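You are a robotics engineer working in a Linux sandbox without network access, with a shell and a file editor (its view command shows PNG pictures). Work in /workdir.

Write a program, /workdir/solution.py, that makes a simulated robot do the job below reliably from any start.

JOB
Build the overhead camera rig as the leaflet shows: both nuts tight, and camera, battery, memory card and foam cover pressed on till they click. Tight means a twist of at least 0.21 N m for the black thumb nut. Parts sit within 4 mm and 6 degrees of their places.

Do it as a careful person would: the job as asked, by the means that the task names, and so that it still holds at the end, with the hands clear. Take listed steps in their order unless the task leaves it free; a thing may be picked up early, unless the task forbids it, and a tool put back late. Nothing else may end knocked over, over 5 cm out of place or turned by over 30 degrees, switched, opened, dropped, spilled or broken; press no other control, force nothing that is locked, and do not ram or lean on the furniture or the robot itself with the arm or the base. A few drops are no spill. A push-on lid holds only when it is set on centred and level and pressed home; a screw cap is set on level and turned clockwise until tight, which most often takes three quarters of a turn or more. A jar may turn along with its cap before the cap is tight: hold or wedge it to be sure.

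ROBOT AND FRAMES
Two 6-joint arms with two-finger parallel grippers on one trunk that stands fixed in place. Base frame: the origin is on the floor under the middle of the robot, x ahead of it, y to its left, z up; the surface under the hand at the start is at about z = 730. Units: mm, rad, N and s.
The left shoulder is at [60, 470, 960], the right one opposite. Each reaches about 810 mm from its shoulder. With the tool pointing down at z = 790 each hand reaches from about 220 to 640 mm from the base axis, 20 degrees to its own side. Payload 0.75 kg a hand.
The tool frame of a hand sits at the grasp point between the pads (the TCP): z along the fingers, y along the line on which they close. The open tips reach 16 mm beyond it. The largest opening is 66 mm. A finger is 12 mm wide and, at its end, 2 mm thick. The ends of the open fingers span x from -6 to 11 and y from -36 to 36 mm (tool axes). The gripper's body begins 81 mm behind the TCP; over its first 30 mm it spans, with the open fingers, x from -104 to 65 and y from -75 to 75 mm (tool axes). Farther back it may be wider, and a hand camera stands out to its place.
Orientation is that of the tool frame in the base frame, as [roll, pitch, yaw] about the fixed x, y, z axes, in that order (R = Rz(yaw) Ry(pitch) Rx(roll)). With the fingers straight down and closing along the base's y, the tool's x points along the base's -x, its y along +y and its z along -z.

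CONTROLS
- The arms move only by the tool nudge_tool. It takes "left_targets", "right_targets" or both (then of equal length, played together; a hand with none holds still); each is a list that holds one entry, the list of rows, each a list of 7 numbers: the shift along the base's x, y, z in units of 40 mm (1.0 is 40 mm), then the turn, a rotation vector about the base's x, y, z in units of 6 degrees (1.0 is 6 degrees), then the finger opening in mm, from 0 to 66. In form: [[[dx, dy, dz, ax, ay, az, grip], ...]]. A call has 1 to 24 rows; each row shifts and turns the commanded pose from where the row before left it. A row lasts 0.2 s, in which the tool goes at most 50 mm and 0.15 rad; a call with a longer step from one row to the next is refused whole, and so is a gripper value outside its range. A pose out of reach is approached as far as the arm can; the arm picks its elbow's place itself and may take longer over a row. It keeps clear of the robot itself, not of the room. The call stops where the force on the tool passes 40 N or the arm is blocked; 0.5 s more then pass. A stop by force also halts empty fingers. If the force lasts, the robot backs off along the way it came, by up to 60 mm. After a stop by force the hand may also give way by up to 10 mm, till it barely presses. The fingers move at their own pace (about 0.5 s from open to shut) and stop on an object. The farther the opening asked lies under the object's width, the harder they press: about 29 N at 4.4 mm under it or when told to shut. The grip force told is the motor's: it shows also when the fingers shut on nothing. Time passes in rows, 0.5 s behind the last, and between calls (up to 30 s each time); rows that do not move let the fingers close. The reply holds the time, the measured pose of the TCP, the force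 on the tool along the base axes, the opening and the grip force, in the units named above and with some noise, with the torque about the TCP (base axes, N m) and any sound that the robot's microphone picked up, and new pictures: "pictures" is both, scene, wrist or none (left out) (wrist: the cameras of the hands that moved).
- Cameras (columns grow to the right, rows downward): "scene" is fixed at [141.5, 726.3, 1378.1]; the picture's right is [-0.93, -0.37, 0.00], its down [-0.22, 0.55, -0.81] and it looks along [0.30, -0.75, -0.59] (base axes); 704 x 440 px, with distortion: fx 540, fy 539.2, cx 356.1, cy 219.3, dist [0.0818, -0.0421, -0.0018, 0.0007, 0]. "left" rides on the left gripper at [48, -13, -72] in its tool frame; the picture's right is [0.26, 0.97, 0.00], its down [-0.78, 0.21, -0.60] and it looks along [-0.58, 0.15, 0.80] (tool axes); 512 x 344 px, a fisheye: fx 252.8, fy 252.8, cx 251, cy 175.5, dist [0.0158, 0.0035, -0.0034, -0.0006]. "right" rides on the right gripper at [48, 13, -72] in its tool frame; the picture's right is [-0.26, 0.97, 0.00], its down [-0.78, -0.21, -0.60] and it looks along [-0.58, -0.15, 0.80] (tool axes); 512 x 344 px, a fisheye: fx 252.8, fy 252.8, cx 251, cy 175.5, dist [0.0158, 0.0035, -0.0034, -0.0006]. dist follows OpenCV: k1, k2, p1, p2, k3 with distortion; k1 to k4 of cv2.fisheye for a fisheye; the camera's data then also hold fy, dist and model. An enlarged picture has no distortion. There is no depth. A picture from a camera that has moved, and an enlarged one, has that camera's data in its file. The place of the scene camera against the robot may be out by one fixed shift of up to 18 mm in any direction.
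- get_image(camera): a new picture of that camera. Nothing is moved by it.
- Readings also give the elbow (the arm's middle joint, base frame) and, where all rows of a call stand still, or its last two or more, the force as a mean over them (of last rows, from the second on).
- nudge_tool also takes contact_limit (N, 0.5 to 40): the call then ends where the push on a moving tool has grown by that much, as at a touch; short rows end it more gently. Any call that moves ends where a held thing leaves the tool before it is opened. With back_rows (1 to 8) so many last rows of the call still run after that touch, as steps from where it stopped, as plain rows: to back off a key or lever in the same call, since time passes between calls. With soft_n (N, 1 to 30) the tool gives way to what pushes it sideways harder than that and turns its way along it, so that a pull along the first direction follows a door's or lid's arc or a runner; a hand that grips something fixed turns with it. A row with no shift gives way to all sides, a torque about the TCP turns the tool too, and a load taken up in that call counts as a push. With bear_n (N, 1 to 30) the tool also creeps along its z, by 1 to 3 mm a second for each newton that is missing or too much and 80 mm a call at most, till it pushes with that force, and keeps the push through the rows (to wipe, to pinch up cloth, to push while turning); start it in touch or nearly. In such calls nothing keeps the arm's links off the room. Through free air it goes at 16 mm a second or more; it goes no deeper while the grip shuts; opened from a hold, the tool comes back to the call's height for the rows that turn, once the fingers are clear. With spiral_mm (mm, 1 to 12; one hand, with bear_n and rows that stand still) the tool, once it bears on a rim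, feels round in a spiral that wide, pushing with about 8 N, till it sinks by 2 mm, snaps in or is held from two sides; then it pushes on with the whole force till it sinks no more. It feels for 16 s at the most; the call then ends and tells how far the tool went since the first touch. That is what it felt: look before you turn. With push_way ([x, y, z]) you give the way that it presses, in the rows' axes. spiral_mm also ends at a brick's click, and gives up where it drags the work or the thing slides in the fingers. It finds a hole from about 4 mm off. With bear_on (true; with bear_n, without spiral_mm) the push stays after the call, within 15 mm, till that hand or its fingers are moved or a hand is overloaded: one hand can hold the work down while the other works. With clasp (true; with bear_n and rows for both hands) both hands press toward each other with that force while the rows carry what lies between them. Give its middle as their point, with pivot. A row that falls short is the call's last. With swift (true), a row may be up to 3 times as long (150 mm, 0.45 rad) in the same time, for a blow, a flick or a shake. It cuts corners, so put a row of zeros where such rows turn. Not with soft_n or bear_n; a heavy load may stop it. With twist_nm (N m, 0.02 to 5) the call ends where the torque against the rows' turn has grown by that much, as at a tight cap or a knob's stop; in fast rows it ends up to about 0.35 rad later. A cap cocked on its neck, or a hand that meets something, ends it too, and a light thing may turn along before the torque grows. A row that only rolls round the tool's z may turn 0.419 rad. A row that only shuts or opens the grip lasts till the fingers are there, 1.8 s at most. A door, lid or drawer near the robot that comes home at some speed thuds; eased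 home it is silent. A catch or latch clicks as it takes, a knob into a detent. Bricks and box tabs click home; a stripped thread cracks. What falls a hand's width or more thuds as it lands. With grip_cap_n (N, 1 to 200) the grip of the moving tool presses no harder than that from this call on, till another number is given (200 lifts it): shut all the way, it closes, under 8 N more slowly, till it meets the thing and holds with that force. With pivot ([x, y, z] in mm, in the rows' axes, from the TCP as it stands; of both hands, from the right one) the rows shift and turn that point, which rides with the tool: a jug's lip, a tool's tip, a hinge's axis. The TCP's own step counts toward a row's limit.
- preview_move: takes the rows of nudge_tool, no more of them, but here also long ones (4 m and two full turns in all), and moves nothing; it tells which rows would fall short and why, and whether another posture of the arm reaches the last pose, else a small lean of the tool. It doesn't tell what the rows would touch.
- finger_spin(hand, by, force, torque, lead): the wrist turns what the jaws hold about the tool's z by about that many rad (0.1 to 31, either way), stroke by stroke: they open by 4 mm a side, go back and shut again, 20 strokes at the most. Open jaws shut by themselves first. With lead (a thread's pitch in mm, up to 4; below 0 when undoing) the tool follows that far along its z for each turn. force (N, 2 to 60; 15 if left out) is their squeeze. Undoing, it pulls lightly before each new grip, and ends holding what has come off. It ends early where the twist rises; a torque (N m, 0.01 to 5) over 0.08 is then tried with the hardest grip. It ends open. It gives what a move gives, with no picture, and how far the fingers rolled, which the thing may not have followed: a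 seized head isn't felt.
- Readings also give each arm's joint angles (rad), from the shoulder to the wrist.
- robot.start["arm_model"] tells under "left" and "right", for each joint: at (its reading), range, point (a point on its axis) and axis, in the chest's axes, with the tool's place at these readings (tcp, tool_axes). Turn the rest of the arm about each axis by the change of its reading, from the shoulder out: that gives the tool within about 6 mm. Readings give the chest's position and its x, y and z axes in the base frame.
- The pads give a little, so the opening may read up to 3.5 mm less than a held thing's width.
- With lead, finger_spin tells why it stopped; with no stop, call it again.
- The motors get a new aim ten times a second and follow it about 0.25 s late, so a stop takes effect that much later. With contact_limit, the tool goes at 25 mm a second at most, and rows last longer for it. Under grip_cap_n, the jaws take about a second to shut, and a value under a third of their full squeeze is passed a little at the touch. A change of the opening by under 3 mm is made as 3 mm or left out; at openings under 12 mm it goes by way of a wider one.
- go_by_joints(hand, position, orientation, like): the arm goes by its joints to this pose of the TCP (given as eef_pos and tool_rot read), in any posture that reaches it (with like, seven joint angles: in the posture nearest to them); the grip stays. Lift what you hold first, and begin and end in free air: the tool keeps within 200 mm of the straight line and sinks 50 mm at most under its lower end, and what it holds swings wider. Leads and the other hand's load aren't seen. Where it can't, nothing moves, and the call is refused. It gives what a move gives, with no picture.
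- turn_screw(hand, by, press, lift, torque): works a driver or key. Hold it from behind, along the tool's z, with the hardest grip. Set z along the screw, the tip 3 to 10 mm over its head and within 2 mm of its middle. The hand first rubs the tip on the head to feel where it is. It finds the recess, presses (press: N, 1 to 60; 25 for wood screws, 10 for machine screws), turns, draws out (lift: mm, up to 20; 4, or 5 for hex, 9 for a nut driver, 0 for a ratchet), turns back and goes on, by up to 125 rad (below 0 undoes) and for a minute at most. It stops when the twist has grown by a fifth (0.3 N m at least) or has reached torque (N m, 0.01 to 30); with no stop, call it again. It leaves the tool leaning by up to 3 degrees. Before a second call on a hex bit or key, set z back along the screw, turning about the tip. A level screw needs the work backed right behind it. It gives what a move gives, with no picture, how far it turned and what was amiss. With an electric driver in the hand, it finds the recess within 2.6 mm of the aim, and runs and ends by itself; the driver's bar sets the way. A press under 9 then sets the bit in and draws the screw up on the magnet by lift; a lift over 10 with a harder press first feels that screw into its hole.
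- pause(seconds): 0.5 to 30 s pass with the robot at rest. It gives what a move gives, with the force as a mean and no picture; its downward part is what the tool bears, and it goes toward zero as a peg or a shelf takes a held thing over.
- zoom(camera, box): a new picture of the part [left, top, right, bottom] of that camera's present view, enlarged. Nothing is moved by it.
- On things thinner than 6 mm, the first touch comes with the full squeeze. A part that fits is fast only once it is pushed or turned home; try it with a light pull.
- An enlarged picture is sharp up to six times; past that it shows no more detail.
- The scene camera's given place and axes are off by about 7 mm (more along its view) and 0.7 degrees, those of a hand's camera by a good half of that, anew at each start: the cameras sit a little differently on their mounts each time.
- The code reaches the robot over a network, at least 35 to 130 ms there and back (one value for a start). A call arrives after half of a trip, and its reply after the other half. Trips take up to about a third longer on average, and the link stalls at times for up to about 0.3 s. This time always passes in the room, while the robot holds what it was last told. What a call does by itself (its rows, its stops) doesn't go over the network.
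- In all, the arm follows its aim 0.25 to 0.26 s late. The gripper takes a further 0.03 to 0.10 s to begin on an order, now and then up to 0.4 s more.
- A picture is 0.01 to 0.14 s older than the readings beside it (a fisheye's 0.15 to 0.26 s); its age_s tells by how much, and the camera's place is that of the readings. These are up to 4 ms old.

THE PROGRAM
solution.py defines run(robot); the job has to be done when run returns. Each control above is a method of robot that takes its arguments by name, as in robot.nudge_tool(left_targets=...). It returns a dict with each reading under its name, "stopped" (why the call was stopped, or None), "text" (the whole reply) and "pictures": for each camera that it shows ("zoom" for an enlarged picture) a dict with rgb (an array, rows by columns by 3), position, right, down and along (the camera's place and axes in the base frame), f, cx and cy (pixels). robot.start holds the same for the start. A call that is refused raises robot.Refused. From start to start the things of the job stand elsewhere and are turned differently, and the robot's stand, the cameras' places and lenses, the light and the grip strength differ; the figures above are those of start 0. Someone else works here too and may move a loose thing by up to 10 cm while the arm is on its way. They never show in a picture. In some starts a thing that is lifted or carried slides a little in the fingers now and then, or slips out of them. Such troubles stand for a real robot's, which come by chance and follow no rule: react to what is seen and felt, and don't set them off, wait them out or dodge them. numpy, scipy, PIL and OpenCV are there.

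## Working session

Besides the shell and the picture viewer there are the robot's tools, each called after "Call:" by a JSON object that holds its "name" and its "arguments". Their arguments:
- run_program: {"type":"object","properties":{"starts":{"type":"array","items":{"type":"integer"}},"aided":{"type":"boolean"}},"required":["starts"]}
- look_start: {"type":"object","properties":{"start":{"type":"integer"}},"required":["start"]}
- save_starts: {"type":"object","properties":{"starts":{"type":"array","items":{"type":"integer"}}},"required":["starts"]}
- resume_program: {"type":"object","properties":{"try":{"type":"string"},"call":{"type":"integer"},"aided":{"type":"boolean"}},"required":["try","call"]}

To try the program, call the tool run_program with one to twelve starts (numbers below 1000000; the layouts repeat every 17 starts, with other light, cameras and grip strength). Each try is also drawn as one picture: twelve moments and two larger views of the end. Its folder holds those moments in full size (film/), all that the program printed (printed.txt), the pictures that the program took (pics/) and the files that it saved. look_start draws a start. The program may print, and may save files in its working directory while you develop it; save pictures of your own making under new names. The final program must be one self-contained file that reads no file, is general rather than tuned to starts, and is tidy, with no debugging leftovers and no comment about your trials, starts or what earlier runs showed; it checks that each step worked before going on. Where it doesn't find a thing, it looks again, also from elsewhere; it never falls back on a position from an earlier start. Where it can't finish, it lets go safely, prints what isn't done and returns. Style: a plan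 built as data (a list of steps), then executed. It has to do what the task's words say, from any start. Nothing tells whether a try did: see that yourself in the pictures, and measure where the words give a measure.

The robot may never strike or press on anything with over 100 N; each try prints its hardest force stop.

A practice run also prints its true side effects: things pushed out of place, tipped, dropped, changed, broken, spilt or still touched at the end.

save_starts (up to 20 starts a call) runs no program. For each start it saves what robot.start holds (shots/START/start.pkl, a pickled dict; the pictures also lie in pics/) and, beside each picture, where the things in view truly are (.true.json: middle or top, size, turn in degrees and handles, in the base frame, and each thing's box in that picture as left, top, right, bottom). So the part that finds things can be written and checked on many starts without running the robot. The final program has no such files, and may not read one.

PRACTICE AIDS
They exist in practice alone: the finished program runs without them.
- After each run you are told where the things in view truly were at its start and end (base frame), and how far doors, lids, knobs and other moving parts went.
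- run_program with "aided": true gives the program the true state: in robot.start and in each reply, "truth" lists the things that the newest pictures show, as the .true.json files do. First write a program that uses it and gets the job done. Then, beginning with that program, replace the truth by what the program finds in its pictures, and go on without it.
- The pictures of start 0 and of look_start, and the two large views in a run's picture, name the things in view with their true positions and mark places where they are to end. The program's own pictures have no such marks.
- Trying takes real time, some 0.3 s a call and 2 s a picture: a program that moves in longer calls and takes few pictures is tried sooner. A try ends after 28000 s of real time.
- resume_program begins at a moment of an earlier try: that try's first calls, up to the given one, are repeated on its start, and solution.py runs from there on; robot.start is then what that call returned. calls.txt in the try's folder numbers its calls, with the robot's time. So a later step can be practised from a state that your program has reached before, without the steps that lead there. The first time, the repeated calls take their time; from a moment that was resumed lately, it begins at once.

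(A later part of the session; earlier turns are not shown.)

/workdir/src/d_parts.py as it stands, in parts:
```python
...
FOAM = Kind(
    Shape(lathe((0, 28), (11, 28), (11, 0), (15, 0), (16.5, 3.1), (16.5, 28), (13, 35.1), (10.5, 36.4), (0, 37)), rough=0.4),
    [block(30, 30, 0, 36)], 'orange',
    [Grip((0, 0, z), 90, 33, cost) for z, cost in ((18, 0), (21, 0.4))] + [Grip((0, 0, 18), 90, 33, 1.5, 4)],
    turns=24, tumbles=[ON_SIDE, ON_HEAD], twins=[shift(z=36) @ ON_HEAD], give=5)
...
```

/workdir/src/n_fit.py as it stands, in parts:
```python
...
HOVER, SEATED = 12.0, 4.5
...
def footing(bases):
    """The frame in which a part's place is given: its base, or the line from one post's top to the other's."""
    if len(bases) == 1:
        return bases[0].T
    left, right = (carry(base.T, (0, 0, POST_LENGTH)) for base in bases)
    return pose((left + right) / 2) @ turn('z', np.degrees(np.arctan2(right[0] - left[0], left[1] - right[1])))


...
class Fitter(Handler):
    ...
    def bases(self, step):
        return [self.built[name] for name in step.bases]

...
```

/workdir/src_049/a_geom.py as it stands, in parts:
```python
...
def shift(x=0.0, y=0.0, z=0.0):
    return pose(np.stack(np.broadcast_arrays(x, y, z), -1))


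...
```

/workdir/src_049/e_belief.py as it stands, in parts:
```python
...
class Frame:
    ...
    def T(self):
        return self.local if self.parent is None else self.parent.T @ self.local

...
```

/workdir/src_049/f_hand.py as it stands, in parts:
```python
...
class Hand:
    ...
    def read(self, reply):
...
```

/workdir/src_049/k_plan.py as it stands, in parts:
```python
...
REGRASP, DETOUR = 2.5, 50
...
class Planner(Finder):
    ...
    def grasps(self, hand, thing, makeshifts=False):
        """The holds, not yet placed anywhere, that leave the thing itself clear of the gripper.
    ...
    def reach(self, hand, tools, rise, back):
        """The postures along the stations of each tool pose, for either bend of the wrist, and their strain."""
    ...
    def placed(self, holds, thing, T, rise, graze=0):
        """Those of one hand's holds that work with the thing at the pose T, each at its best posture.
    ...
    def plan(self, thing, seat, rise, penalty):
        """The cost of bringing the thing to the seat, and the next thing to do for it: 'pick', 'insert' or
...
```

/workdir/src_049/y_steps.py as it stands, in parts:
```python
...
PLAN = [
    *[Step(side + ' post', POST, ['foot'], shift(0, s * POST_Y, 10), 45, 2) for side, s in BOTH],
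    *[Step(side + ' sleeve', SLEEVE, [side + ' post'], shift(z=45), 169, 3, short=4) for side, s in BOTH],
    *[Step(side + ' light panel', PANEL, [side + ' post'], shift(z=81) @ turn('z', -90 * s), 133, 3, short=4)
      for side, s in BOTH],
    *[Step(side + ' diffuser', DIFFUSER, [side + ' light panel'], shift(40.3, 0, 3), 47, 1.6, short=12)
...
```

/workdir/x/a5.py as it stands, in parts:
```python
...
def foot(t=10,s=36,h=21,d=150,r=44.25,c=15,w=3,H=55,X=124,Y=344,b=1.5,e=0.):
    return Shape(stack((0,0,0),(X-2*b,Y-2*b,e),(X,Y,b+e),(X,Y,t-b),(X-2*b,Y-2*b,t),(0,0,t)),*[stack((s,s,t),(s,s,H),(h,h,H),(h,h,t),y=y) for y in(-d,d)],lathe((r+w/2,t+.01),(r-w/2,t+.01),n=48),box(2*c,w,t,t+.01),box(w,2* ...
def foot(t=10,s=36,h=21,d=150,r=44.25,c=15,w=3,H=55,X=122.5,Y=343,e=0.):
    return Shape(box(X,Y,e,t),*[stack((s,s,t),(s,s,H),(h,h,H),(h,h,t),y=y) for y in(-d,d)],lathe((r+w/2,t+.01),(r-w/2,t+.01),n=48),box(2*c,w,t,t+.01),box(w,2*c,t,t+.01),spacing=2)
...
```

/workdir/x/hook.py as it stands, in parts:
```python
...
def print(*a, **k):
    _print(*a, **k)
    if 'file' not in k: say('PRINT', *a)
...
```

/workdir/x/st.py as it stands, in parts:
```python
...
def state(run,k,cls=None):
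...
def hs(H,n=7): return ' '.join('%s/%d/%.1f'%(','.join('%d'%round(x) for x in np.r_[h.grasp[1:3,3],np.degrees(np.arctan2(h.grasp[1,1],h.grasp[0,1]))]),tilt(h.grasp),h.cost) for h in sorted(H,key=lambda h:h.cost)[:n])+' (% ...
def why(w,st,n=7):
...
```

```bash
cd /workdir && cat src/m_skill.py
```

```text
# ---------------------------------------------------------------- taking and leaving things

# How a thing may have moved in the fingers: a slide downward in mm and a swivel in degrees.
SLIPS = [(mm, 0) for mm in range(0, 46, 2)] + [(0, s * degrees) for degrees in range(6, 70, 6) for s in SIDES]
# A thing that lies lower than this, in mm, is taken with the fingertips resting on what it lies on.
FLAT = 8
# So far under a thing's width, in mm, the fingers press with all their force on what is hard, and gently on foam.
SQUEEZE = 13


def around(point, size):
    return point + block(2 * size, 2 * size, -size, size)


class Handler(Planner):
    """Picks things up, passes them from hand to hand and sets them down."""

    def lose(self, thing):
        thing.put(None, thing.T, 30, 20)
        thing.known = False

    def face(self, hand, thing):
        """Bring the hand's camera to see the thing from the side; False if there is no place to do so."""
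        q = self.viewpoint(hand, thing.centre, 130 + thing.kind.size.max(), lambda cameras: 3 * np.abs(cameras[:, 2, 2] + 0.45),
                           (thing, thing.parent))
        if q is not None:
            self.travel(hand, q)
        return q is not None

    def inspect(self, hand, thing, critical=False):
        """Look at a thing close by; if it is not there, it is lost. A critical look tells a loose thing from
        its look-alike poses, and for some setbacks asks for a sure fit."""
        critical = critical and thing.parent is None and not thing.built
        for _ in range(2):
            picture = self.snap(hand, thing.blocks.reshape(-1, 3))
            if critical:
                self.tell_apart(hand, picture, thing)
            if self.sight(hand, picture, thing, SURE_FIT if critical and self.setbacks < 3 else GOOD_FIT) is not False:
                return
            thing.doubt(4, 4, about=thing.centre)
        carried_off = (thing.built or thing.support is not thing) and self.relocate(thing.support)
        if not (carried_off or thing.built or thing.parent in self.hands):
            self.lose(thing)
        raise Trouble('the %s is not as it was' % thing.name)

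    def reconsider(self, thing):
        """Look afresh, from a chance direction, at a loose thing that seems to offer no grip."""
        hand, *view = self.outlook(*carry(inv(self.board.T), thing.centre)[:2], 220)
        if self.overview(hand, *view):
            thing.doubt(3, 3, about=thing.centre)
            self.inspect(hand, thing, critical=True)

    def square_up(self, hand, local, mm, degrees):
        """What the fingers grip is square and centred between them, but may slide and swivel there by about so much."""
        tool, across = inv(local), hand.hold.grasp[:3, 1]
        tool = pose(tool[:3, 3] - across * (across @ (tool[:3, 3] - hand.hold.grasp[:3, 3])),
                    rotation(np.cross(tool[:3, 1], across)) @ tool[:3, :3])
        hand.holds.put(hand, hand.T @ inv(tool), (mm, 0.35, mm), (0.5, degrees, 0.5), hand.T, hand.T[:3, 3])

    def fit_in_fingers(self, hand, eye, picture, *place):
        """Fit the held thing near a place in the fingers, given as to square_up: the evidence, the fit and that place."""
        self.square_up(hand, *place)
        fit = self.match(eye, picture, hand.holds)
        return picture.evidence(fit) if fit and fit.score > 0.35 else 0.0, fit, place

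    def likely_slips(self, hand, eye, picture, local):
        """The few places in the fingers, after a slip from the given one, at which the held thing fits the picture best."""
        thing, view, down = hand.holds, inv(eye.camera.T) @ hand.T, unit(-hand.T[2, :3] * (1, 0, 1))
        places = [shift(*mm * down) @ turn('y', degrees) @ local for mm, degrees in SLIPS
                  if mm < 0.6 * thing.kind.size.max() and not thing.kind.give]
        fits = [(picture.evidence(fit), place) for place in places for fit in picture.slide(thing.shape, view @ place, 12, 1)]
        return [local] + [place for _, place in sorted(fits, key=lambda entry: -entry[0])[:3]]

    def sight_in_fingers(self, hand, eye):
        """Find, with one hand's camera, how the thing sits in the fingers; False if it does not show."""
        before = centre = hand.holds.local
        picture = self.snap(eye, hand.holds.blocks.reshape(-1, 3), 20)
        best = self.fit_in_fingers(hand, eye, picture, before, 1.2, 2.5)
        while True:
            slipped = max((self.fit_in_fingers(hand, eye, picture, place, 3, 5)
                           for place in self.likely_slips(hand, eye, picture, centre)), key=lambda entry: entry[0])
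            if slipped[0] <= 1.1 * best[0] + 15:
                break
            best, centre = slipped, inv(hand.T) @ eye.camera.T @ slipped[1].T
        self.square_up(hand, *best[2])
        if best[0] > 0:
            self.accept(eye, hand.holds, best[1])
        return best[0] > 0

    def check_hold(self, hand, eye=None):
        """Make sure that the thing is still in the fingers, and find how it sits there; True if it has barely moved.
        The eye of the other hand looks too, if it is at hand."""
        thing, before = hand.holds, hand.holds.local
        if not hand.gripping:
            raise Trouble('the %s has slipped out' % thing.name)
        self.square_up(hand, before, 1.5, 3)
        seen = [self.sight_in_fingers(hand, looker) for looker in (None if hand.blind else hand, eye) if looker]
        if seen and not any(seen):
            raise Trouble('the %s does not show in the fingers' % thing.name)
        return norm(gap(inv(before), inv(thing.local)) * (1, 1, 1, 40, 40, 40)) < 5

    def home_in(self, hand, goal, mm):
        """Go to a pose, and make up for what the arm falls short of it; gives how far off it still is."""
        for _ in range(3):
            self.glide({hand: goal}, 9)
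            off = norm(gap(hand.T, goal)[:3])
            if not mm < off < 7:
                break
        return off

    def approach(self, hold, thing):
        """Bring the open fingers round the thing, by sight."""
        hand, planned = hold.hand, hold.T @ hold.grasp
        grasp = inv(thing.T) @ planned
        hand.hold, hand.grip = hold._replace(grasp=grasp, before=None), opening_for(hold.width)
        self.travel(hand, hold.q[-1], hold.q)
        self.inspect(hand, thing, critical=True)
        if norm(gap(planned, thing.T @ grasp) * (1, 1, 1, 50, 50, 50)) > 9:
            raise Trouble('the %s lies otherwise than it seemed to' % thing.name)
        self.home_in(hand, thing.T @ grasp @ shift(z=4 - hold.back), 2.5)
        self.inspect(hand, thing)
        hand.way_out = [thing.T @ grasp @ shift(z=-hold.back)]
        if self.home_in(hand, thing.T @ grasp, 1.6) > 3:
            thing.doubt(3, 4, about=thing.centre)
            raise Trouble('the fingers do not get round the %s' % thing.name)

    def shut(self, hand, thing):
        width = hand.hold.width
        with contextlib.suppress(Stopped):
            self.set_grip(hand, width - SQUEEZE, 4)
        if not hand.gripping or not width - 2 * thing.kind.give - 7 < hand.opening < width + 3:
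            hand.grip = opening_for(width)
            thing.doubt(3, 4, about=thing.centre)
            raise Trouble('the fingers did not shut on the %s' % thing.name)

    def take_over(self, hand, thing):
        kind, hold = thing.kind, hand.hold
        hand.holds, hand.blind = thing, hand.hides(kind, inv(hold.grasp), hold.width)
        if kind.give:
            thing.shape = kind.shape.squeezed(hold.grasp[:3, 1], hand.opening / hold.width)
        self.square_up(hand, inv(hand.T) @ thing.T, 1.2, 2.5)

    def pick(self, thing, hold):
        """Take a thing and lift it clear; if it mostly stays behind, sliding in the fingers, put it back."""
        hand, rise = hold.hand, lift_for(thing)
        self.approach(hold, thing)
        if np.ptp(thing.blocks[..., 2]) < FLAT:
            self.glide({hand: shift(z=-3) @ hand.T}, 3, free=False)
        self.shut(hand, thing)
        parent, place, bottom = thing.parent, thing.T, thing.blocks[..., 2].min()
        if parent is not None:
            parent.doubt((1.5, 1.5, 0), (0, 0, 1))
        self.take_over(hand, thing)
        grasp, hand.way_out = inv(thing.local), [shift(z=rise) @ hand.T]
        self.back_out(hand, 8)
        if self.check_hold(hand):
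            return
        risen = thing.blocks[..., 2].min() - bottom
        if risen < rise / 2 and norm((inv(thing.local) - grasp)[:3, 3]) > 8:
            self.glide({hand: shift(*(place - thing.T)[:2, 3], -risen - 1) @ hand.T}, 4, free=False)
            thing.put(parent, place, 1.5, 1.5)
            self.release(hand)
            raise Trouble('the %s slid in the fingers' % thing.name)
        self.glide({hand: shift(z=max(rise - risen, 0)) @ hand.T}, 8)

    def back_out(self, hand, pace=12.0):
        """Leave a tight place by the way that was noted on going in."""
        while hand.way_out:
            self.glide({hand: hand.way_out.pop(0)}, pace)

    def release(self, hand):
        hand.holds = None
        self.set_grip(hand, opening_for(hand.hold.width), 3)
        hand.way_out = [hand.T @ shift(z=-hand.hold.back)]
        self.back_out(hand)

    def confirm_hold(self, hand, eye=None):
        if not self.check_hold(hand, eye):
            raise Trouble('the %s has moved in the fingers' % hand.holds.name)

    def bring(self, hold, station):
        self.travel(hold.hand, hold.q[station], hold.q)
        self.confirm_hold(hold.hand)

    def hand_over(self, thing, give, take):
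        self.bring(give, 0)
        T = thing.T @ inv(give.T) @ take.T
        take = take._replace(T=T, q=[nearest(take.hand.angles(T @ take.grasp @ shift(z=-take.back)), take.q[-1])])
        self.approach(take, thing)
        self.shut(take.hand, thing)
        take.hand.way_out = []
        self.take_over(take.hand, thing)
        self.release(give.hand)
        self.check_hold(take.hand)

    def set_down(self, thing, hold):
        hand = hold.hand
        self.bring(hold, -3)
        goal = hold.T @ inv(thing.local)
        hand.way_out = [shift(z=25) @ goal]
        self.glide({hand: shift(z=6) @ goal})
        self.glide({hand: shift(z=-1.5) @ goal}, 4, free=False)
        thing.put(None, shift(z=hold.T[2, 3] - thing.T[2, 3]) @ upright(thing.T), (1.5, 1.5, 0.4), (0.3, 0.3, 2))
        self.release(hand)
        self.inspect(hand, thing)

    def lay_aside(self, thing, hand):
        """Put down what the hand holds on a free part of the board, however it sits in the fingers, to be found afresh."""
        hold = hand.hold._replace(cost=0.0, grasp=inv(thing.local))
        tools = turn('z', np.arange(0, 360, 30))[:, None] @ turn('y', np.arange(-90, 91, 7.5)) @ DOWN
        ways = tools.reshape(-1, 4, 4) @ thing.local
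        corners = spread_blocks(ways, thing.kind.blocks).reshape(len(ways), -1, 3)
        ways = shift(*-corners.mean(1).T[:2], 2 - corners[..., 2].min(1)) @ ways
        rests = np.array(thing.kind.steady)[:, None] @ thing.kind.alike
        askew = 1 - (ways[:, 2, :3] @ rests[..., 2, :3].reshape(-1, 3).T).max(1)
        places = np.array([shift(x, y) for x in range(-120, 121, 40) for y in range(-320, 321, 40)])
        poses = (places[:, None] @ ways).reshape(-1, 4, 4)
        inside = (np.abs(spread_blocks(poses, thing.kind.blocks)[..., :2]) < HALF_BOARD - 30).all((1, 2, 3))
        poses, askew = self.board.T @ poses[inside], np.tile(askew, len(places))[inside]
        cost = strain(hand.angles(poses @ hold.grasp)).min(1) + 100 * askew + np.abs(poses[:, 1, 3]) / 150
        cost += self.chance.random(len(poses))
        poses, cost = poses[np.argsort(cost)[:3000]], np.sort(cost)[:3000]
        others = np.concatenate([t.blocks[t is self.board:] for t in self.things if t.known and t is not thing])
        room = clearance(spread_blocks(poses, thing.kind.blocks), others)
        for height, T in itertools.product((0, 6, 12), poses[np.argsort(cost + 30 / np.maximum(room - 5, 0.1))[:150]]):
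            for there in self.placed([hold], thing, shift(z=height) @ T, 25):
                self.travel(hand, there.q[-3], there.q)
                self.glide({hand: there.T @ hold.grasp}, 5, free=False)
                self.lose(thing)
                return self.release(hand)
        raise Trouble('there is no room to lay the %s aside' % thing.name)

    def empty_hands(self):
        for hand in self.hands:
            if hand.holds:
                self.lay_aside(hand.holds, hand)

    def withdraw(self):
        self.empty_hands()
        for hand in self.hands:
            hand.grip = WIDEST
            self.park(hand)

    def recover(self, setbacks):
        """After a trouble: note what has left the fingers, get the hands into free air and look at what they hold.
        Every few setbacks they put it down, for a fresh grip."""
        self.setbacks = setbacks
        for hand in self.hands:
            if hand.holds and not hand.gripping:
                self.lose(hand.holds)
                hand.holds, hand.way_out = None, hand.way_out or [hand.T]
            if not hand.holds and hand.way_out:
                self.set_grip(hand, opening_for(hand.hold.width), 3)
            self.back_out(hand)
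            if hand.holds:
                with contextlib.suppress(Trouble):
                    self.check_hold(hand)
        if setbacks % 4 == 0:
            self.empty_hands()
```

```bash
cd /workdir && cat src/n_fit.py; cat x/st.py; cat x/hook.py | head -120
```

```text
# ---------------------------------------------------------------- putting parts in

HOVER, SEATED = 12.0, 4.5
BEST_PLACE = (495, -45)
THREAD, PITCH, TEST_STROKE = 7.0, 1.25, 45
# Twists in N m: one at which a nut may have come down, and the 0.21 that is asked for with the arm's friction on top.
SNUG, TIGHT = 0.2, 0.29


def footing(bases):
    """The frame in which a part's place is given: its base, or the line from one post's top to the other's."""
    if len(bases) == 1:
        return bases[0].T
    left, right = (carry(base.T, (0, 0, POST_LENGTH)) for base in bases)
    return pose((left + right) / 2) @ turn('z', np.degrees(np.arctan2(right[0] - left[0], left[1] - right[1])))


class Seat:
    """Where a held part is to go: a pose on its bases, reached along their upright axis."""

    def __init__(self, step, bases, thing, hold):
        self.step, self.bases, self.thing, self.hand = step, bases, thing, hold.hand
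        self.local = pose(step.place[:3, 3], (inv(footing(bases)) @ hold.T)[:3, :3])
        self.drift = np.zeros(2)
        self.ends = np.array([(0, s * POST_Y, 0) for s in SIDES] if len(bases) > 1 else [(0, 0, 0)], float)

    def pose(self, height=0.0):
        return footing(self.bases) @ shift(z=height) @ self.local

    def tool(self, height):
        return shift(*self.drift) @ self.pose(height) @ inv(self.thing.local)

    @property
    def height(self):
        return (inv(self.pose()) @ self.thing.T)[2, 3]

    @property
    def mouths(self):
        """Where the part first meets its bases."""
        return carry(self.pose(self.step.depth), self.ends)

    def error(self):
        """How far the part's ends are off their axes, and how far it is turned, in degrees."""
        off = inv(self.pose()) @ self.thing.T
        return (norm((carry(off, self.ends) - self.ends)[:, :2], 1).max(),
                lean_of(off) if self.thing.kind.round else np.degrees(norm(rotvec(off))))


class Fitter(Handler):
    """Lines parts up by sight and slides them home by feel."""

    def __init__(self, robot):
        super().__init__(robot)
        self.built, self.last = {}, None

    def bases(self, step):
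        return [self.built[name] for name in step.bases]

    def post_watch(self, seat, hold):
        """Bring the free hand's camera to see the mouth from across the holding hand's view."""
        hand, eye = seat.hand, self.other(seat.hand)
        mouth = min(seat.mouths, key=lambda point: norm(point - eye.shoulder))
        view = unit((mouth - hand.camera.T[:3, 3]) * (1, 1, 0))
        path = hand.blocks_at(hold.q, WIDEST).reshape(-1, 8, 3)
        q = self.viewpoint(eye, mouth + (0, 0, 4), 170, lambda cameras: 1.5 * np.abs(cameras[:, :3, 2] @ view)
                           + 2 * np.abs(cameras[:, 2, 2] + 0.35), (seat.thing, *seat.bases), path)
        if q is None:
            return self.park(eye)
        eye.grip = WIDEST
        self.travel(eye, q)
        return eye

    def watch(self, seat, eye):
        """Sight the part and its bases from both hands."""
        things, seen = [seat.thing, *seat.bases], []
        for hand, mouth in itertools.product(filter(None, (seat.hand, eye)), seat.mouths):
            near = [t for t in self.things if t.built and t not in things and norm(t.centre - mouth) < 130]
            points = np.r_[around(mouth, 32), around(seat.hand.T[:3, 3], 22)]
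            seen.append(self.look(hand, things + near, points))
        for thing, results in zip(things, zip(*seen)):
            if False in results and True not in results:
                thing.doubt(1.5, 1.5)
                if thing.built:
                    self.foot.doubt((4, 4, 0), (0, 0, 1.5))
                    self.relocate(self.foot)
                raise Trouble('the %s is not as it was thought to be' % thing.name)

    def line_up(self, seat, eye):
        """Hold the part square over the mouth, a little above it."""
        step, seat.drift = seat.step, np.zeros(2)
        for k, height in enumerate((7, 5, 3.5, 3, 3, 3)):
            self.glide({seat.hand: seat.tool(step.depth + height)}, 6)
            if k < 2:
                self.watch(seat, eye)
            mm, degrees = seat.error()
            if k > 0 and mm < 0.5 * step.leeway and degrees < 1:
                return

    def lowest(self, seat):
        """How low the part can be brought before the fingers, once open, would touch something."""
        hand, heights = seat.hand, np.arange(seat.step.short + GRIP_ERROR, -3.1, -1)
        tools = np.array([seat.tool(height) for height in heights])
        room = clearance(spread_blocks(tools, finger_blocks(opening_for(hand.hold.width))), self.obstacles())
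        return heights[np.minimum.accumulate(room) > 0.5].min(initial=heights[0])

    def wiggle(self, seat):
        """Bear lightly on the part where it sticks and move it round in a spiral; True if it sinks."""
        hand, stuck = seat.hand, seat.height
        push = np.array([0, 0, -3.5]), seat.pose(stuck)[:3, 3]
        turns = np.arange(7) * 2 * np.pi / 7
        for radius in (1.5, 2.7, 4):
            self.lead(hand, hand.q, [shift(radius * np.cos(a), radius * np.sin(a)) @ seat.tool(stuck) for a in turns]
                      + [seat.tool(stuck)], push=push)
            if seat.height < stuck - 2:
                return True
        return False

    def slide_in(self, seat):
        """Lower the part, by small steps at the mouth, and wiggle it where it sticks; True if it gets far enough."""
        hand, step = seat.hand, seat.step
        q, height, snags = hand.q, seat.height, 0
        low = self.lowest(seat)
        enough = max(low, 0) + step.catch
        while height > low and (step.finish == 'rest' or seat.height > enough):
            height = max(height - (3.5 if height > step.depth - 10 else 20), low)
            q = self.lead(hand, q, [seat.tool(height)])
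            if seat.height < step.depth - 8:
                seat.drift = 0.6 * (seat.thing.T - seat.pose(seat.height))[:2, 3]
            if seat.height > enough and (seat.height > height + 4 or height == low):
                snags += 1
                if snags > 3 or not self.wiggle(seat):
                    return False
                q, height = hand.q, seat.height
        return seat.height < enough

    def press_home(self, seat):
        """Push straight down, ever harder, till the part clicks; the hand is righted as far as it gives way."""
        hand, trim, righting, calm = seat.hand, np.zeros(3), np.zeros(6), seat.hand.force * (1, 1, 0)
        direction = unit(np.r_[0.005 * (seat.bases[0].T[:2, 3] - seat.pose()[:2, 3]), -1])
        try:
            for newtons in range(6, 32, 3):
                if self.clicked:
                    break
                q = hand.line(moved(seat.tool(seat.height), righting), 99)[-1]
                self.play({hand: [hand.command(q, (newtons * direction + trim, seat.thing.centre))]}, 3)
                trim += 0.4 * (newtons * direction + hand.force - 0.5 * calm) * (1, 1, 0.5)
                askew = gap(hand.T, seat.tool(seat.height))[3:]
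                righting[3:] += 0.8 * unit(askew) * max(norm(askew) - 0.018, 0)
        except Stopped:
            pass
        hand.way = np.zeros(6)
        self.play({hand: [hand.command(hand.q, (3 * direction, seat.thing.centre))]}, 1)
        return self.clicked

    def stroke(self, seat, hold, height, angles, degrees, wait, **limits):
        """Move the hand round the nut between two angles, by so many degrees a row, after some rows for the fingers."""
        angles = np.r_[angles[:1] * wait, np.linspace(*angles, int(np.ptp(angles) / degrees) + 2)[1:]]
        self.lead(seat.hand, seat.hand.q, seat.pose(height) @ turn('z', angles) @ hold.grasp, 40, **limits)

    def twist(self, seat, hold, height, start, end, testing):
        """Grip the nut and turn it; gives the angle reached and the twist borne, SNUG if the stroke went astray."""
        hand, axis = seat.hand, seat.pose(height)
        hand.grip = hold.width - 8
        try:
            self.stroke(seat, hold, height - 1.5, [start, end], 4 if testing else 8, 3, twist_nm=1.0)
        except Stopped:
            return yaw_of(inv(axis) @ hand.T @ inv(hold.grasp)), SNUG
        if not hand.gripping:
            raise Trouble('the fingers did not shut on the %s' % seat.thing.name)
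        astray = norm((hand.T @ inv(hold.grasp) - axis)[:2, 3]) > 6
        return end, max(hand.moment[2] + np.cross((hand.T - axis)[:3, 3], hand.force)[2] / 1000, SNUG * astray)

    def tighten(self, step):
        """Screw a nut down by long strokes, then by short ones till it is seen to be down and has twice been tight.
        The strokes end at chance angles, since the twist that the fingers pass on varies with the nut's facets."""
        bases = self.bases(step)
        nut = next(thing for thing in self.things if thing.kind is step.kind and thing.parent is bases[0])
        hold = self.turning_hold(nut, footing(bases) @ step.place, THREAD)
        if hold is NO_HOLD:
            raise Trouble('no way is seen to turn the %s' % nut.name)
        hand, seat, (first, last) = hold.hand, Seat(step, bases, nut, hold), self.swing(hold, nut)
        self.park(self.other(hand))
        self.approach(hold._replace(T=seat.pose(seat.height)), nut)
        hand.way_out.insert(0, hand.T)
        height, start, testing, tight = np.clip(seat.height, 0, THREAD), 0, False, 0
        for count in range(10 + int(10 * 360 / max(first - last, 20))):
            end = max(start - TEST_STROKE, last) if testing else last
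            end += self.chance.uniform(0, min((start - end) / 2.5, 20))
            height = max(height - 0.9 * PITCH * (start - end) / 360, 0)
            end, borne = self.twist(seat, hold, height, start, end, testing)
            testing, tight = borne >= SNUG, tight + (borne > TIGHT)
            start, hand.grip = min(first, TEST_STROKE / 2) if testing else first, hold.width + 12
            if testing:
                self.set_grip(hand, hand.grip)
            self.stroke(seat, hold, height, [end, start], 8, 1)
            hand.learn(hand.q - 2 * STILL * hand.way)
            nut.put(bases[0], seat.pose(height), (0.3, 0.3, 1.5), 0.5)
            if count % 6 == 0 or tight > 1:
                self.watch(seat, None)
                if tight > 1 and seat.height < 3:
                    nut.put(bases[0], seat.pose(), 0.4, 0.5)
                    self.unsettle(bases)
                    self.built[step.name] = nut
                    return self.back_out(hand)
                height, tight = np.clip((height + seat.height) / 2, 0, THREAD), tight * (seat.height < 3)
        raise Trouble('the %s does not get tight' % nut.name)

    def seen_height(self, thing, base, place, lookers):
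        """How high above its place on the base the thing is seen; None if it does not show there."""
        pictures = [(hand, self.snap(hand, carry(place, thing.kind.shape.corners), 20)) for hand in lookers]
        worth = {}
        for height in (0, 8, 16, 24):
            thing.put(base, shift(z=height) @ place, (0.8, 0.8, 2.5), thing.kind.rock)
            fits = filter(None, (self.match(hand, picture, thing) for hand, picture in pictures))
            worth[height] = np.mean([fit.score for fit in fits] or [0]) - 0.1 * (height > 0)
        thing.put(base, shift(z=max(worth, key=worth.get)) @ place, (0.8, 0.8, 2.5), thing.kind.rock)
        seen = []
        for hand, picture in pictures:
            self.sight(hand, picture, base)
            seen.append(self.sight(hand, picture, thing))
        return (inv(base.T) @ thing.T)[2, 3] - (inv(base.T) @ place)[2, 3] if any(seen) else None

    def check_seat(self, step, thing, place, lookers=(), clicked=False):
        """Make sure by sight that a part that no hand holds sits in its place, and note it as built."""
        base = self.bases(step)[0]
        height = self.seen_height(thing, base, base.T @ place, lookers)
        for hand in () if clicked else self.hands:
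            if (height is None or height > SEATED) and self.face(hand, thing):
                height = self.seen_height(thing, base, base.T @ place, [hand])
        if not clicked and height is None:
            self.lose(thing)
            raise Trouble('the %s does not show in its place' % step.name)
        thing.known = True
        if not clicked and (height > SEATED or step.finish == 'click'):
            thing.lift = max(step.depth - height, 0) + HOVER
            raise Trouble('the %s sticks %.0f mm above its place' % (step.name, height))
        thing.put(base, base.T @ place, (0.8, 0.8, 0.4), thing.kind.rock)
        thing.name, thing.built, self.built[step.name] = step.name, True, thing

    def insert(self, step, thing, hold):
        hand = hold.hand
        seat = Seat(step, self.bases(step), thing, hold)
        self.travel(hand, hold.q[-3], hold.q)
        eye = self.post_watch(seat, hold)
        for _ in range(5):
            self.confirm_hold(hand, eye)
            self.watch(seat, eye)
            self.line_up(seat, eye)
            hand.way_out, self.clicked = [seat.tool(step.depth + HOVER)], False
            done = self.slide_in(seat) and (
                self.press_home(seat) if step.finish == 'click' else self.look(hand, [thing]) != [False])
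            self.unsettle(seat.bases)
            if done:
                break
            self.back_out(hand)
        else:
            raise Trouble('the %s does not go in' % thing.name)
        thing.put(seat.bases[0], footing(seat.bases) @ step.place, (0.6, 0.6, 4), 1.5)
        place = thing.local
        self.release(hand)
        self.unsettle(seat.bases)
        self.check_seat(step, thing, place, list(filter(None, (hand, eye))), step.finish == 'click')

    def unsettle(self, bases):
        """A touch may have shifted the bases in their own seats, and the foot on the board."""
        self.foot.doubt((1, 1, 0), (0, 0, 0.4))
        for base in bases:
            while base is not self.foot:
                base.doubt((0.3, 0.3, 0), (0.5, 0.5, 0.8))
                base = base.parent

    def mount(self, step):
        """Bring a part of the step's kind to its place, regrasping it as often as it takes."""
        bases = self.bases(step)
        for moves in range(8):
            spare = [t for t in self.things if t.kind is step.kind and not t.built]
            held = [t for t in spare if t.parent in self.hands]
            missing = [t for t in spare if not self.find(t)]
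            seat, rise = shift(z=step.short) @ footing(bases) @ step.place, step.depth + HOVER - step.short
            if missing and norm((missing[0].T - seat)[:2, 3]) < 15:
                return self.check_seat(step, missing[0], inv(bases[0].T) @ footing(bases) @ step.place)
            if missing:
                raise Trouble('the %s is nowhere to be seen' % missing[0].name)
            best = (np.inf,)
            for thing in held or sorted(spare, key=lambda t: (t is not self.last, -t.centre[1])):
                plan = (*self.plan(thing, seat, rise, REGRASP + moves), thing)
                best = min(best, plan, key=lambda plan: plan[0])
                if best[0] < 9:
                    break
            if np.isinf(best[0]):
                for thing in spare:
                    if thing.parent is None:
                        self.reconsider(thing)
                break
            _, action, holds, self.last = best
            if action == 'insert':
                return self.insert(step, self.last, *holds)
            skills = {'pick': self.pick, 'pass': self.hand_over, 'set down': self.set_down, 'lay aside': self.lay_aside}
            skills[action](self.last, *holds)
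        raise Trouble('no way is seen to bring the %s to its place' % step.name)

    def draw_foot(self):
        """Draw the foot, by both its sockets, some way toward the place that the arms reach best."""
        foot = self.foot
        self.built['foot'], foot.built = foot, True
        shifts = np.array([shift(-r * np.cos(a), -r * np.sin(a)) for r in (20, 30, 40) for a in np.radians([0, 15, 30, 45])])
        room = clearance(spread_blocks(shifts @ foot.T, FOOT.blocks + (0, 0, 2)), self.obstacles([foot, self.board]))
        gain = norm(foot.T[:2, 3] - BEST_PLACE) - norm((shifts @ foot.T)[:, :2, 3] - BEST_PLACE, 1) - 99 * (room < 8)
        if gain.max() < 15:
            return
        move, holds = shifts[gain.argmax()], []
        for hand in self.hands:
            own = [hold for hold in self.placed(self.grasps(hand, foot), foot, foot.T, 0)
                   if (inv(foot.T) @ hold.T @ hold.grasp)[1, 3] * hand.sign > 0]
            holds.append(cheapest(self.placed(own, foot, move @ foot.T, 0)).before)
        if None in holds:
            return
        for hold in holds:
            self.approach(hold, foot)
        for hold in holds:
            self.shut(hold.hand, foot)
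        starts = [hand.T for hand in self.hands]
        self.glide({hand: shift(z=2) @ move @ hand.T for hand in self.hands}, 5, free=False)
        went = np.mean([hand.T[:2, 3] - T[:2, 3] for hand, T in zip(self.hands, starts)], 0)
        foot.local = shift(*went) @ foot.local
        foot.doubt((3, 3, 0), (0, 0, 1))
        for hand in self.hands:
            self.release(hand)
        for hand in self.hands:
            self.look(hand, [foot])
"""state(run,k): a saved rig, offline; ideal harness"""
exec(open('x/ideal.py').read().split("if __name__=='__main__':\n  for a in sys.argv[1:]:\n    w=ideal")[0])
def state(run,k,cls=None):
    class U(pickle.Unpickler):
        def persistent_load(s,p): return None if p=='link' else G[p]
        def find_class(s,m,n): return (lambda name:G[name]) if n=='eval' else super().find_class(m,n)
    d=run if '/' in str(run) else glob.glob('runs/%03d_*'%run)[0]
    w=U(open('%s/state/%02d.pkl'%(d,k),'rb')).load()[0]
    for t in w.things: t.shape=t.kind.shape
    for h in w.hands: h.__dict__.setdefault('blind',False); h.__dict__.setdefault('bearings',2); h.senses=np.array([-h.sign,1,1,-h.sign,1,-h.sign])
    w.__dict__.setdefault('setbacks',0); w.__class__=cls or Ideal; w.notes=[]; w.rows=0; w.bad=[]
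    return w
def hs(H,n=7): return ' '.join('%s/%d/%.1f'%(','.join('%d'%round(x) for x in np.r_[h.grasp[1:3,3],np.degrees(np.arctan2(h.grasp[1,1],h.grasp[0,1]))]),tilt(h.grasp),h.cost) for h in sorted(H,key=lambda h:h.cost)[:n])+' (%d)'%len(H)
def why(w,st,n=7):
    seat=shift(z=st.short)@footing(w.bases(st))@st.place
    for t in [t for t in w.things if t.kind is st.kind and not t.built]:
        print(st.name,'at',t.T[:3,3],round(yaw_of(t.T)),'seat',seat[:3,3],'near',[(u.name,(u.centre-t.centre)[:2].round()) for u in w.things if u is not t and norm(u.centre-t.centre)<110])
        for hand in w.hands:
            g=w.grasps(hand,t)
            print(' ',hand.side,'firsts',hs(w.placed(g,t,t.T,lift_for(t)),n))
            print(' ',hand.side,'lasts ',hs(w.placed(g,t,seat,st.depth+HOVER-st.short),n))
# dev harness: logging, overlays, state saving / resuming
import pickle, io, os, time, json, traceback, functools
np.set_printoptions(precision=2, suppress=True, linewidth=220)
OPT = json.load(open('/workdir/opt.json'))
_log = open('log.txt', 'w', buffering=1)
class D: calls = 0; shots = 0; t = 0.0; last = None; drawn = None; rows = []
def say(*a): print('%6.1f #%d' % (D.t, D.calls), *a, file=_log)
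def r1(v): return np.round(np.asarray(v, float), 1)
class Link:
    def __init__(s, robot): s.robot, s.Refused, s.start = robot, robot.Refused, robot.start
    def __getattr__(s, n):
        def f(**k):
            try: r = getattr(s.robot, n)(**k); D.calls += 1
            except s.Refused as e: say('  REFUSED', n, e); raise
            if D.t > OPT.get('cap', 2400): raise RuntimeError('time cap')
            if 'time' in r:
                D.t = r['time']; D.last = r
                odd = [l for l in r['text'].splitlines() if not l.startswith(('time', 'left', 'right', 'chest', 'stopped', 'stops so far'))]
                if odd or r['stopped']: say('  REPLY', r['stopped'], odd)
                D.rows.append((D.calls, n, k, {a: b for a, b in r.items() if a not in ('text', 'pictures')}))
            return r
        return f
def flush_picture():
    if D.drawn is not None and D.drawn[1]:
        pic, items, name = D.drawn; im = np.ascontiguousarray((255 * (pic.rgb[..., ::-1] / 255.) ** 0.75).astype(np.uint8))
        for pts, ok in items:
            for u, v in pic.project(pts).round().astype(int):
                if 0 <= u < 512 and 0 <= v < 512: im[v, u] = (0, 255, 0) if ok else (255, 0, 255)
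        os.makedirs('o', exist_ok=True); cv2.imwrite('o/%s.jpg' % name, cv2.rotate(im, cv2.ROTATE_180), [1, 92])
    D.drawn = None
_snap, _sight, _fit = Watcher.snap, Watcher.sight, Picture.fit
def snap(self, hand, *a, **k):
    flush_picture(); p = _snap(self, hand, *a, **k); D.drawn = (p, [], '%04d%s' % (D.calls, hand.side[0])); p.call = D.calls
    D.rows.append((D.calls, 'view', hand.side, {t.name + str(i): inv(hand.camera.T) @ t.T for i, t in enumerate(self.things) if t.known}))
    return p
def fit(self, *a, **k): D.fit = _fit(self, *a, **k); return D.fit
def sight(self, hand, picture, thing, *a):
    before = inv(hand.camera.T) @ thing.T; D.fit = None; r = _sight(self, hand, picture, thing, *a)
    if D.fit is not None:
        g = gap(before, inv(hand.camera.T) @ thing.T if r else D.fit.T)
        if D.drawn and len(D.fit.points): D.drawn[1].append((D.fit.points, r))
        picture.notes = getattr(picture, 'notes', []) + ['%s%s %.2f (%.1f,%.1f)' % ('' if r else '!', thing.name, D.fit.score, norm(g[:3]), np.degrees(norm(g[3:])))]
    return r
Watcher.snap, Watcher.sight, Picture.fit = snap, sight, fit
def traced(cls, name, before=None, after=None):
    f = getattr(cls, name)
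    @functools.wraps(f)
    def g(self, *a, **k):
        if before: say(before(self, *a, **k))
        r = f(self, *a, **k)
        if after: say(after(self, r, *a, **k))
        return r
    setattr(cls, name, g)
def tilt(g): return int(round(np.degrees(np.arccos(np.clip(-g[2, 2], -1, 1))) * np.sign(-g[2, 0] + 1e-9)))
def hs(h): return '%s tilt %d at %s w%d cost %.1f' % (h.hand.side, tilt(h.grasp), r1(h.grasp[:3, 3]), h.width, h.cost)
def notes(self, r, hand, *a, **k): return '    look %s ' % hand.side[0] + '; '.join(getattr(D.drawn[0], 'notes', []))
traced(Watcher, 'look', after=notes)
traced(Handler, 'inspect', after=notes)
traced(Robot, 'drive', after=lambda s, r, h, q: '    drive %s %d err %s' % (h.side[0], len(q), r1(gap(h.frames(q[-1])[-1], h.T)[:3])))
traced(Fitter, 'twist', after=lambda s, r, seat, hold, height, a, b, testing: '   twist %s h %.1f %d..%d/%d borne %.2f grip %.1f %.1f' % ('TEST' * bool(testing), height, a, r[0], b, r[1], seat.hand.opening, seat.hand.squeeze))
traced(Planner, 'turning_hold', after=lambda s, r, t, *a: '  turning %s swing %s' % (hs(r), s.swing(r, t)))
traced(Robot, 'go', after=lambda s, r, h, q: '    go %s q4 %.2f err %s dq %s' % (h.side[0], q[4], r1(gap(h.frames(q)[-1], h.T)[:3]), h.q - q))
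traced(Finder, 'take_bearings', after=notes)
traced(Finder, 'scan', after=lambda s, r, hand, *a, **k: '  scan %s missing %s' % (hand.side, [t.name for t in s.things if not t.known]))
for n in ('pick', 'set_down', 'hand_over'): traced(Handler, n, before=lambda s, t, *h, n=n: '  %s %s at %s: %s' % (n, t.name, r1(t.T[:3, 3]), ' -> '.join(map(hs, h))))
traced(Handler, 'lay_aside', before=lambda s, t, h: '  lay_aside %s' % t.name)
traced(Fitter, 'insert', before=lambda s, st, t, h: '  insert %s' % hs(h))
traced(Handler, 'shut', after=lambda s, r, h, t: '    shut %.1f (w %d) force %.1f' % (h.opening, h.hold.width, D.last[h.side + '_grip_force']))
traced(Robot, 'glide', after=lambda s, r, goals, *a, **k: '    glide ' + ' '.join('%s err %s F %s' % (h.side[0], r1(gap(g, h.T) * [1, 1, 1, 57, 57, 57]), r1(h.force)) for h, g in goals.items()))
traced(Robot, 'lead', after=lambda s, r, h, q, g, *a, **k: '    lead%d z %.1f err %s F %s M %s' % (len(g), g[-1][2, 3], r1(gap(g[-1], h.T) * [1, 1, 1, 57, 57, 57]), r1(h.force), h.moment))
traced(Fitter, 'slide_in', before=lambda s, seat: '   slide from %.1f error %s' % (seat.height, np.round(seat.error(), 2)), after=lambda s, r, seat: '   slid %s to %.1f error %s' % (r, seat.height, np.round(seat.error(), 2)))
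traced(Fitter, 'seen_height', after=lambda s, r, t, b, p, l: '   seen height %s off %s %s' % (r and r1(r), r1(gap(p, t.T) * [1, 1, 1, 57, 57, 57]), '; '.join(getattr(D.drawn[0], 'notes', []))))
traced(Fitter, 'lowest', after=lambda s, r, *a: '   lowest %s' % r)
_ch = Handler.check_hold
def check_hold(self, hand, eye=None):
    before = hand.holds.local; D.scores = []
    try: return _ch(self, hand, eye)
    finally:
        if D.drawn and D.scores:
            f = max(D.scores, key=lambda f: f.score)
            if len(f.points): D.drawn[1].append((f.points, f.score > GOOD_FIT))
        say('    hold', hand.side[0], 'open %.1f' % hand.opening, ' '.join('%.2f' % f.score for f in D.scores), 'moved', r1(gap(before, hand.holds.local)[3:] * 57), r1(gap(inv(before), inv(hand.holds.local))[:3]))
Handler.check_hold = check_hold
_match = Watcher.match
def match(self, *a):
    f = _match(self, *a)
    if f is not None and hasattr(D, 'scores'): D.scores.append(f)
    return f
Watcher.match = match
traced(Fitter, 'press_home', after=lambda s, r, seat: '   pressed %s to %.1f error %s' % (r, seat.height, np.round(seat.error(), 2)))
_learn = Hand.learn
def learn(self, before):
    lag = nearest(solve(self.shoulder, self.aim), self.q) - self.q
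    t = self.holds
    D.rows.append((D.calls, 'lag', self.side, dict(kind=t and NAMES[id(t.kind)], q=self.q, before=before, lag=lag, way=self.way, bias=self.bias, force=self.force, point=None if t is None else t.centre)))
    _learn(self, before)
Hand.learn = learn
_play = Robot.play
def play(self, aims, hold=0, **k):
    _play(self, aims, hold, **k)
    if hold == 3 and all(aims.values()):
        for h in aims: say('    push F', r1(h.force), 'M', h.moment, 'at', r1(h.T[:3, 3]))
Robot.play = play
_judge = Finder.judge
def judge(self, hand, picture, thing, guesses, tumbled):
    r = _judge(self, hand, picture, thing, guesses, tumbled)
    if r and r[0][0] > 0.3:
        say('    judge', thing.name, 'wide' if guesses[0][1] is None else 'close', ' '.join('%.2f/%.2f%s' % (w, f.score, 'L' * l) for w, T, f, l in r[:4]), np.round(carry(hand.camera.T @ r[0][2].T, thing.kind.shape.centre)))
        if D.drawn and len(r[0][2].points): D.drawn[1].append((r[0][2].points, r[0][0] > SURE_FIT))
    return r
Finder.judge = judge
traced(Fitter, 'watch', after=lambda s, r, seat, eye: '   watch h %.1f error %s' % (seat.height - seat.step.depth, np.round(seat.error(), 2)))
NAMES = {id(v): k for k, v in list(globals().items()) if isinstance(v, (Kind, type)) and k[0].isupper()}
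class Saver(pickle.Pickler):
    def persistent_id(s, o):
        if isinstance(o, Link): return 'link'
        if isinstance(o, Kind): return NAMES[id(o)]
    def reducer_override(s, o):
        if isinstance(o, type) and id(o) in NAMES and o.__module__ == Kind.__module__: return eval, (NAMES[id(o)],)
        return NotImplemented
```

```bash
cd /workdir && cat > x/t_foam.py <<'EOF'
exec(open('x/st.py').read())
w=state('runs/049_start148',99)
st=PLAN[-1]
t=[t for t in w.things if t.kind is FOAM][0]
print(t.T, t.known, w.foot.T[:3,3], w.board.T[:3,3], w.setbacks)
why(w,st)
w.setbacks=5
seat=shift(z=st.short)@footing(w.bases(st))@st.place
for hand in w.hands:
    g=w.grasps(hand,t,True)
    print(hand.side,len(g),hs(w.placed(g,t,t.T,25,4)))
    tools=(t.T@t.kind.alike)@np.array([h.grasp for h in g])[:,None]
    c,q=w.reach(hand,tools,25,np.array([h.back for h in g])[:,None])
    print('reachable',np.isfinite(c).sum(),c.min())
import time;t0=time.time()
print(w.plan(t,seat,st.depth+HOVER-st.short,REGRASP)[:2],time.time()-t0)
EOF
./py x/t_foam.py
```

```text
[[   0.25    0.06   -0.97  650.88]
 [  -0.93   -0.25   -0.26 -113.07]
 [  -0.26    0.97   -0.    759.12]
 [   0.      0.      0.      1.  ]] True [532.64 -32.6  742.09] [512.32 -24.85 741.68] 11
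foam cover at [ 650.88 -113.07  759.12] -90 seat [ 529.23 -127.26 1000.77] near []
  left firsts  (0)
  left lasts   (0)
  right firsts  (0)
  right lasts  0,18,90/-75/0.3 0,18,90/-90/0.5 0,18,90/-52/0.5 0,18,90/105/0.5 0,18,90/-112/0.7 0,18,90/-45/0.9 0,18,90/-97/1.0 (81)
left 144  (0)
reachable 0 inf
right 144  (0)
reachable 161 0.5703732417406621
(inf, None) 0.5365550518035889
```

```bash
cd /workdir && grep -n "STEP\|trouble" runs/049_start148/log.txt | tail -40; tail -5 runs/049_start148/printed.txt; grep -n "STEP\|trouble" runs/049_start149/log.txt | tail -20
```

```text
1:   0.0 #0 STEP 0 survey cpu 1
50:  54.2 #38 STEP 1 foot cpu 16
68:  77.6 #57 STEP 2 left post cpu 17
108: 113.0 #93 STEP 3 right post cpu 21
115: 129.3 #102 PRINT trouble: the post is not where it was
167: 186.3 #149 STEP 4 left sleeve cpu 30
213: 237.2 #192 STEP 5 right sleeve cpu 33
289: 305.6 #259 STEP 6 left light panel cpu 36
349: 376.1 #316 STEP 7 right light panel cpu 42
359: 387.5 #323 PRINT trouble: the light panel has slipped out
431: 464.1 #391 STEP 8 left diffuser cpu 52
471: 500.6 #426 STEP 9 right diffuser cpu 56
529: 558.1 #481 STEP 10 bridge cpu 62
573: 594.1 #520 STEP 11 left nut cpu 66
628: 656.8 #569 STEP 12 tightening of the left nut cpu 76
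712: 842.5 #629 STEP 13 right nut cpu 79
726: 857.8 #640 PRINT trouble: stopped in row 12 (right hand): the held thing left the tool; the commanded pose is now the measured one
798: 978.5 #710 STEP 14 tightening of the right nut cpu 110
876:1191.9 #778 STEP 15 lens cpu 112
971:1269.1 #857 STEP 16 camera cpu 121
1032:1340.2 #913 STEP 17 memory card cpu 128
1079:1393.5 #957 STEP 18 battery cpu 131
1126:1439.2 #999 STEP 19 microphone cpu 134
1164:1475.3 #1033 STEP 20 foam cover cpu 137
1205:1510.0 #1065 PRINT trouble: the foam cover has slipped out
1217:1528.3 #1078 PRINT trouble: no way is seen to bring the foam cover to its place
1220:1530.6 #1081 PRINT trouble: no way is seen to bring the foam cover to its place
1223:1532.7 #1084 PRINT trouble: no way is seen to bring the foam cover to its place
1226:1536.1 #1087 PRINT trouble: no way is seen to bring the foam cover to its place
1229:1540.3 #1090 PRINT trouble: no way is seen to bring the foam cover to its place
1232:1545.7 #1093 PRINT trouble: no way is seen to bring the foam cover to its place
1235:1551.1 #1096 PRINT trouble: no way is seen to bring the foam cover to its place
1238:1553.3 #1099 PRINT trouble: no way is seen to bring the foam cover to its place
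1241:1559.0 #1102 PRINT trouble: no way is seen to bring the foam cover to its place
1244:1564.6 #1105 PRINT trouble: no way is seen to bring the foam cover to its place
1247:1566.7 #1108 PRINT trouble: no way is seen to bring the foam cover to its place
1253:    raise Lost('the trouble does not end')
1254:<run_path>.Lost: the trouble does not end
^^^^^^^^^^^^^^^^^^^^^^^^^^^^^^^^^^^^^^^^^^^^^^^^^^^^^^^^^^^^^^^^^^^^
  File "solution.py", line 2510, in carry_out
    raise Lost('the trouble does not end')
<run_path>.Lost: the trouble does not end

830:1110.9 #730 STEP 15 lens cpu 80
871:1158.5 #767 STEP 16 camera cpu 85
894:1190.2 #790 PRINT trouble: the lens is not as it was thought to be
931:1219.4 #821 STEP 17 memory card cpu 91
977:1277.7 #865 STEP 18 battery cpu 94
1023:1320.9 #906 STEP 19 microphone cpu 97
1036:1337.2 #916 PRINT trouble: stopped in row 4 (right hand): the held thing left the tool; the commanded pose is now the measured one
1068:1387.7 #944 PRINT trouble: the microphone is nowhere to be seen
1098:1452.9 #973 PRINT trouble: the microphone is nowhere to be seen
1130:1502.6 #998 PRINT trouble: the microphone is nowhere to be seen
1157:1549.6 #1022 PRINT trouble: the microphone is nowhere to be seen
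1186:1606.4 #1049 PRINT trouble: the microphone is nowhere to be seen
1213:1653.0 #1074 PRINT trouble: the microphone is nowhere to be seen
1241:1709.4 #1099 PRINT trouble: the microphone is nowhere to be seen
1272:1758.1 #1124 PRINT trouble: the microphone is nowhere to be seen
1300:1808.1 #1149 PRINT trouble: the microphone is nowhere to be seen
1328:1851.3 #1173 PRINT trouble: the microphone is nowhere to be seen
1359:1904.8 #1199 PRINT trouble: the microphone is nowhere to be seen
1365:    raise Lost('the trouble does not end')
1366:<run_path>.Lost: the trouble does not end
```

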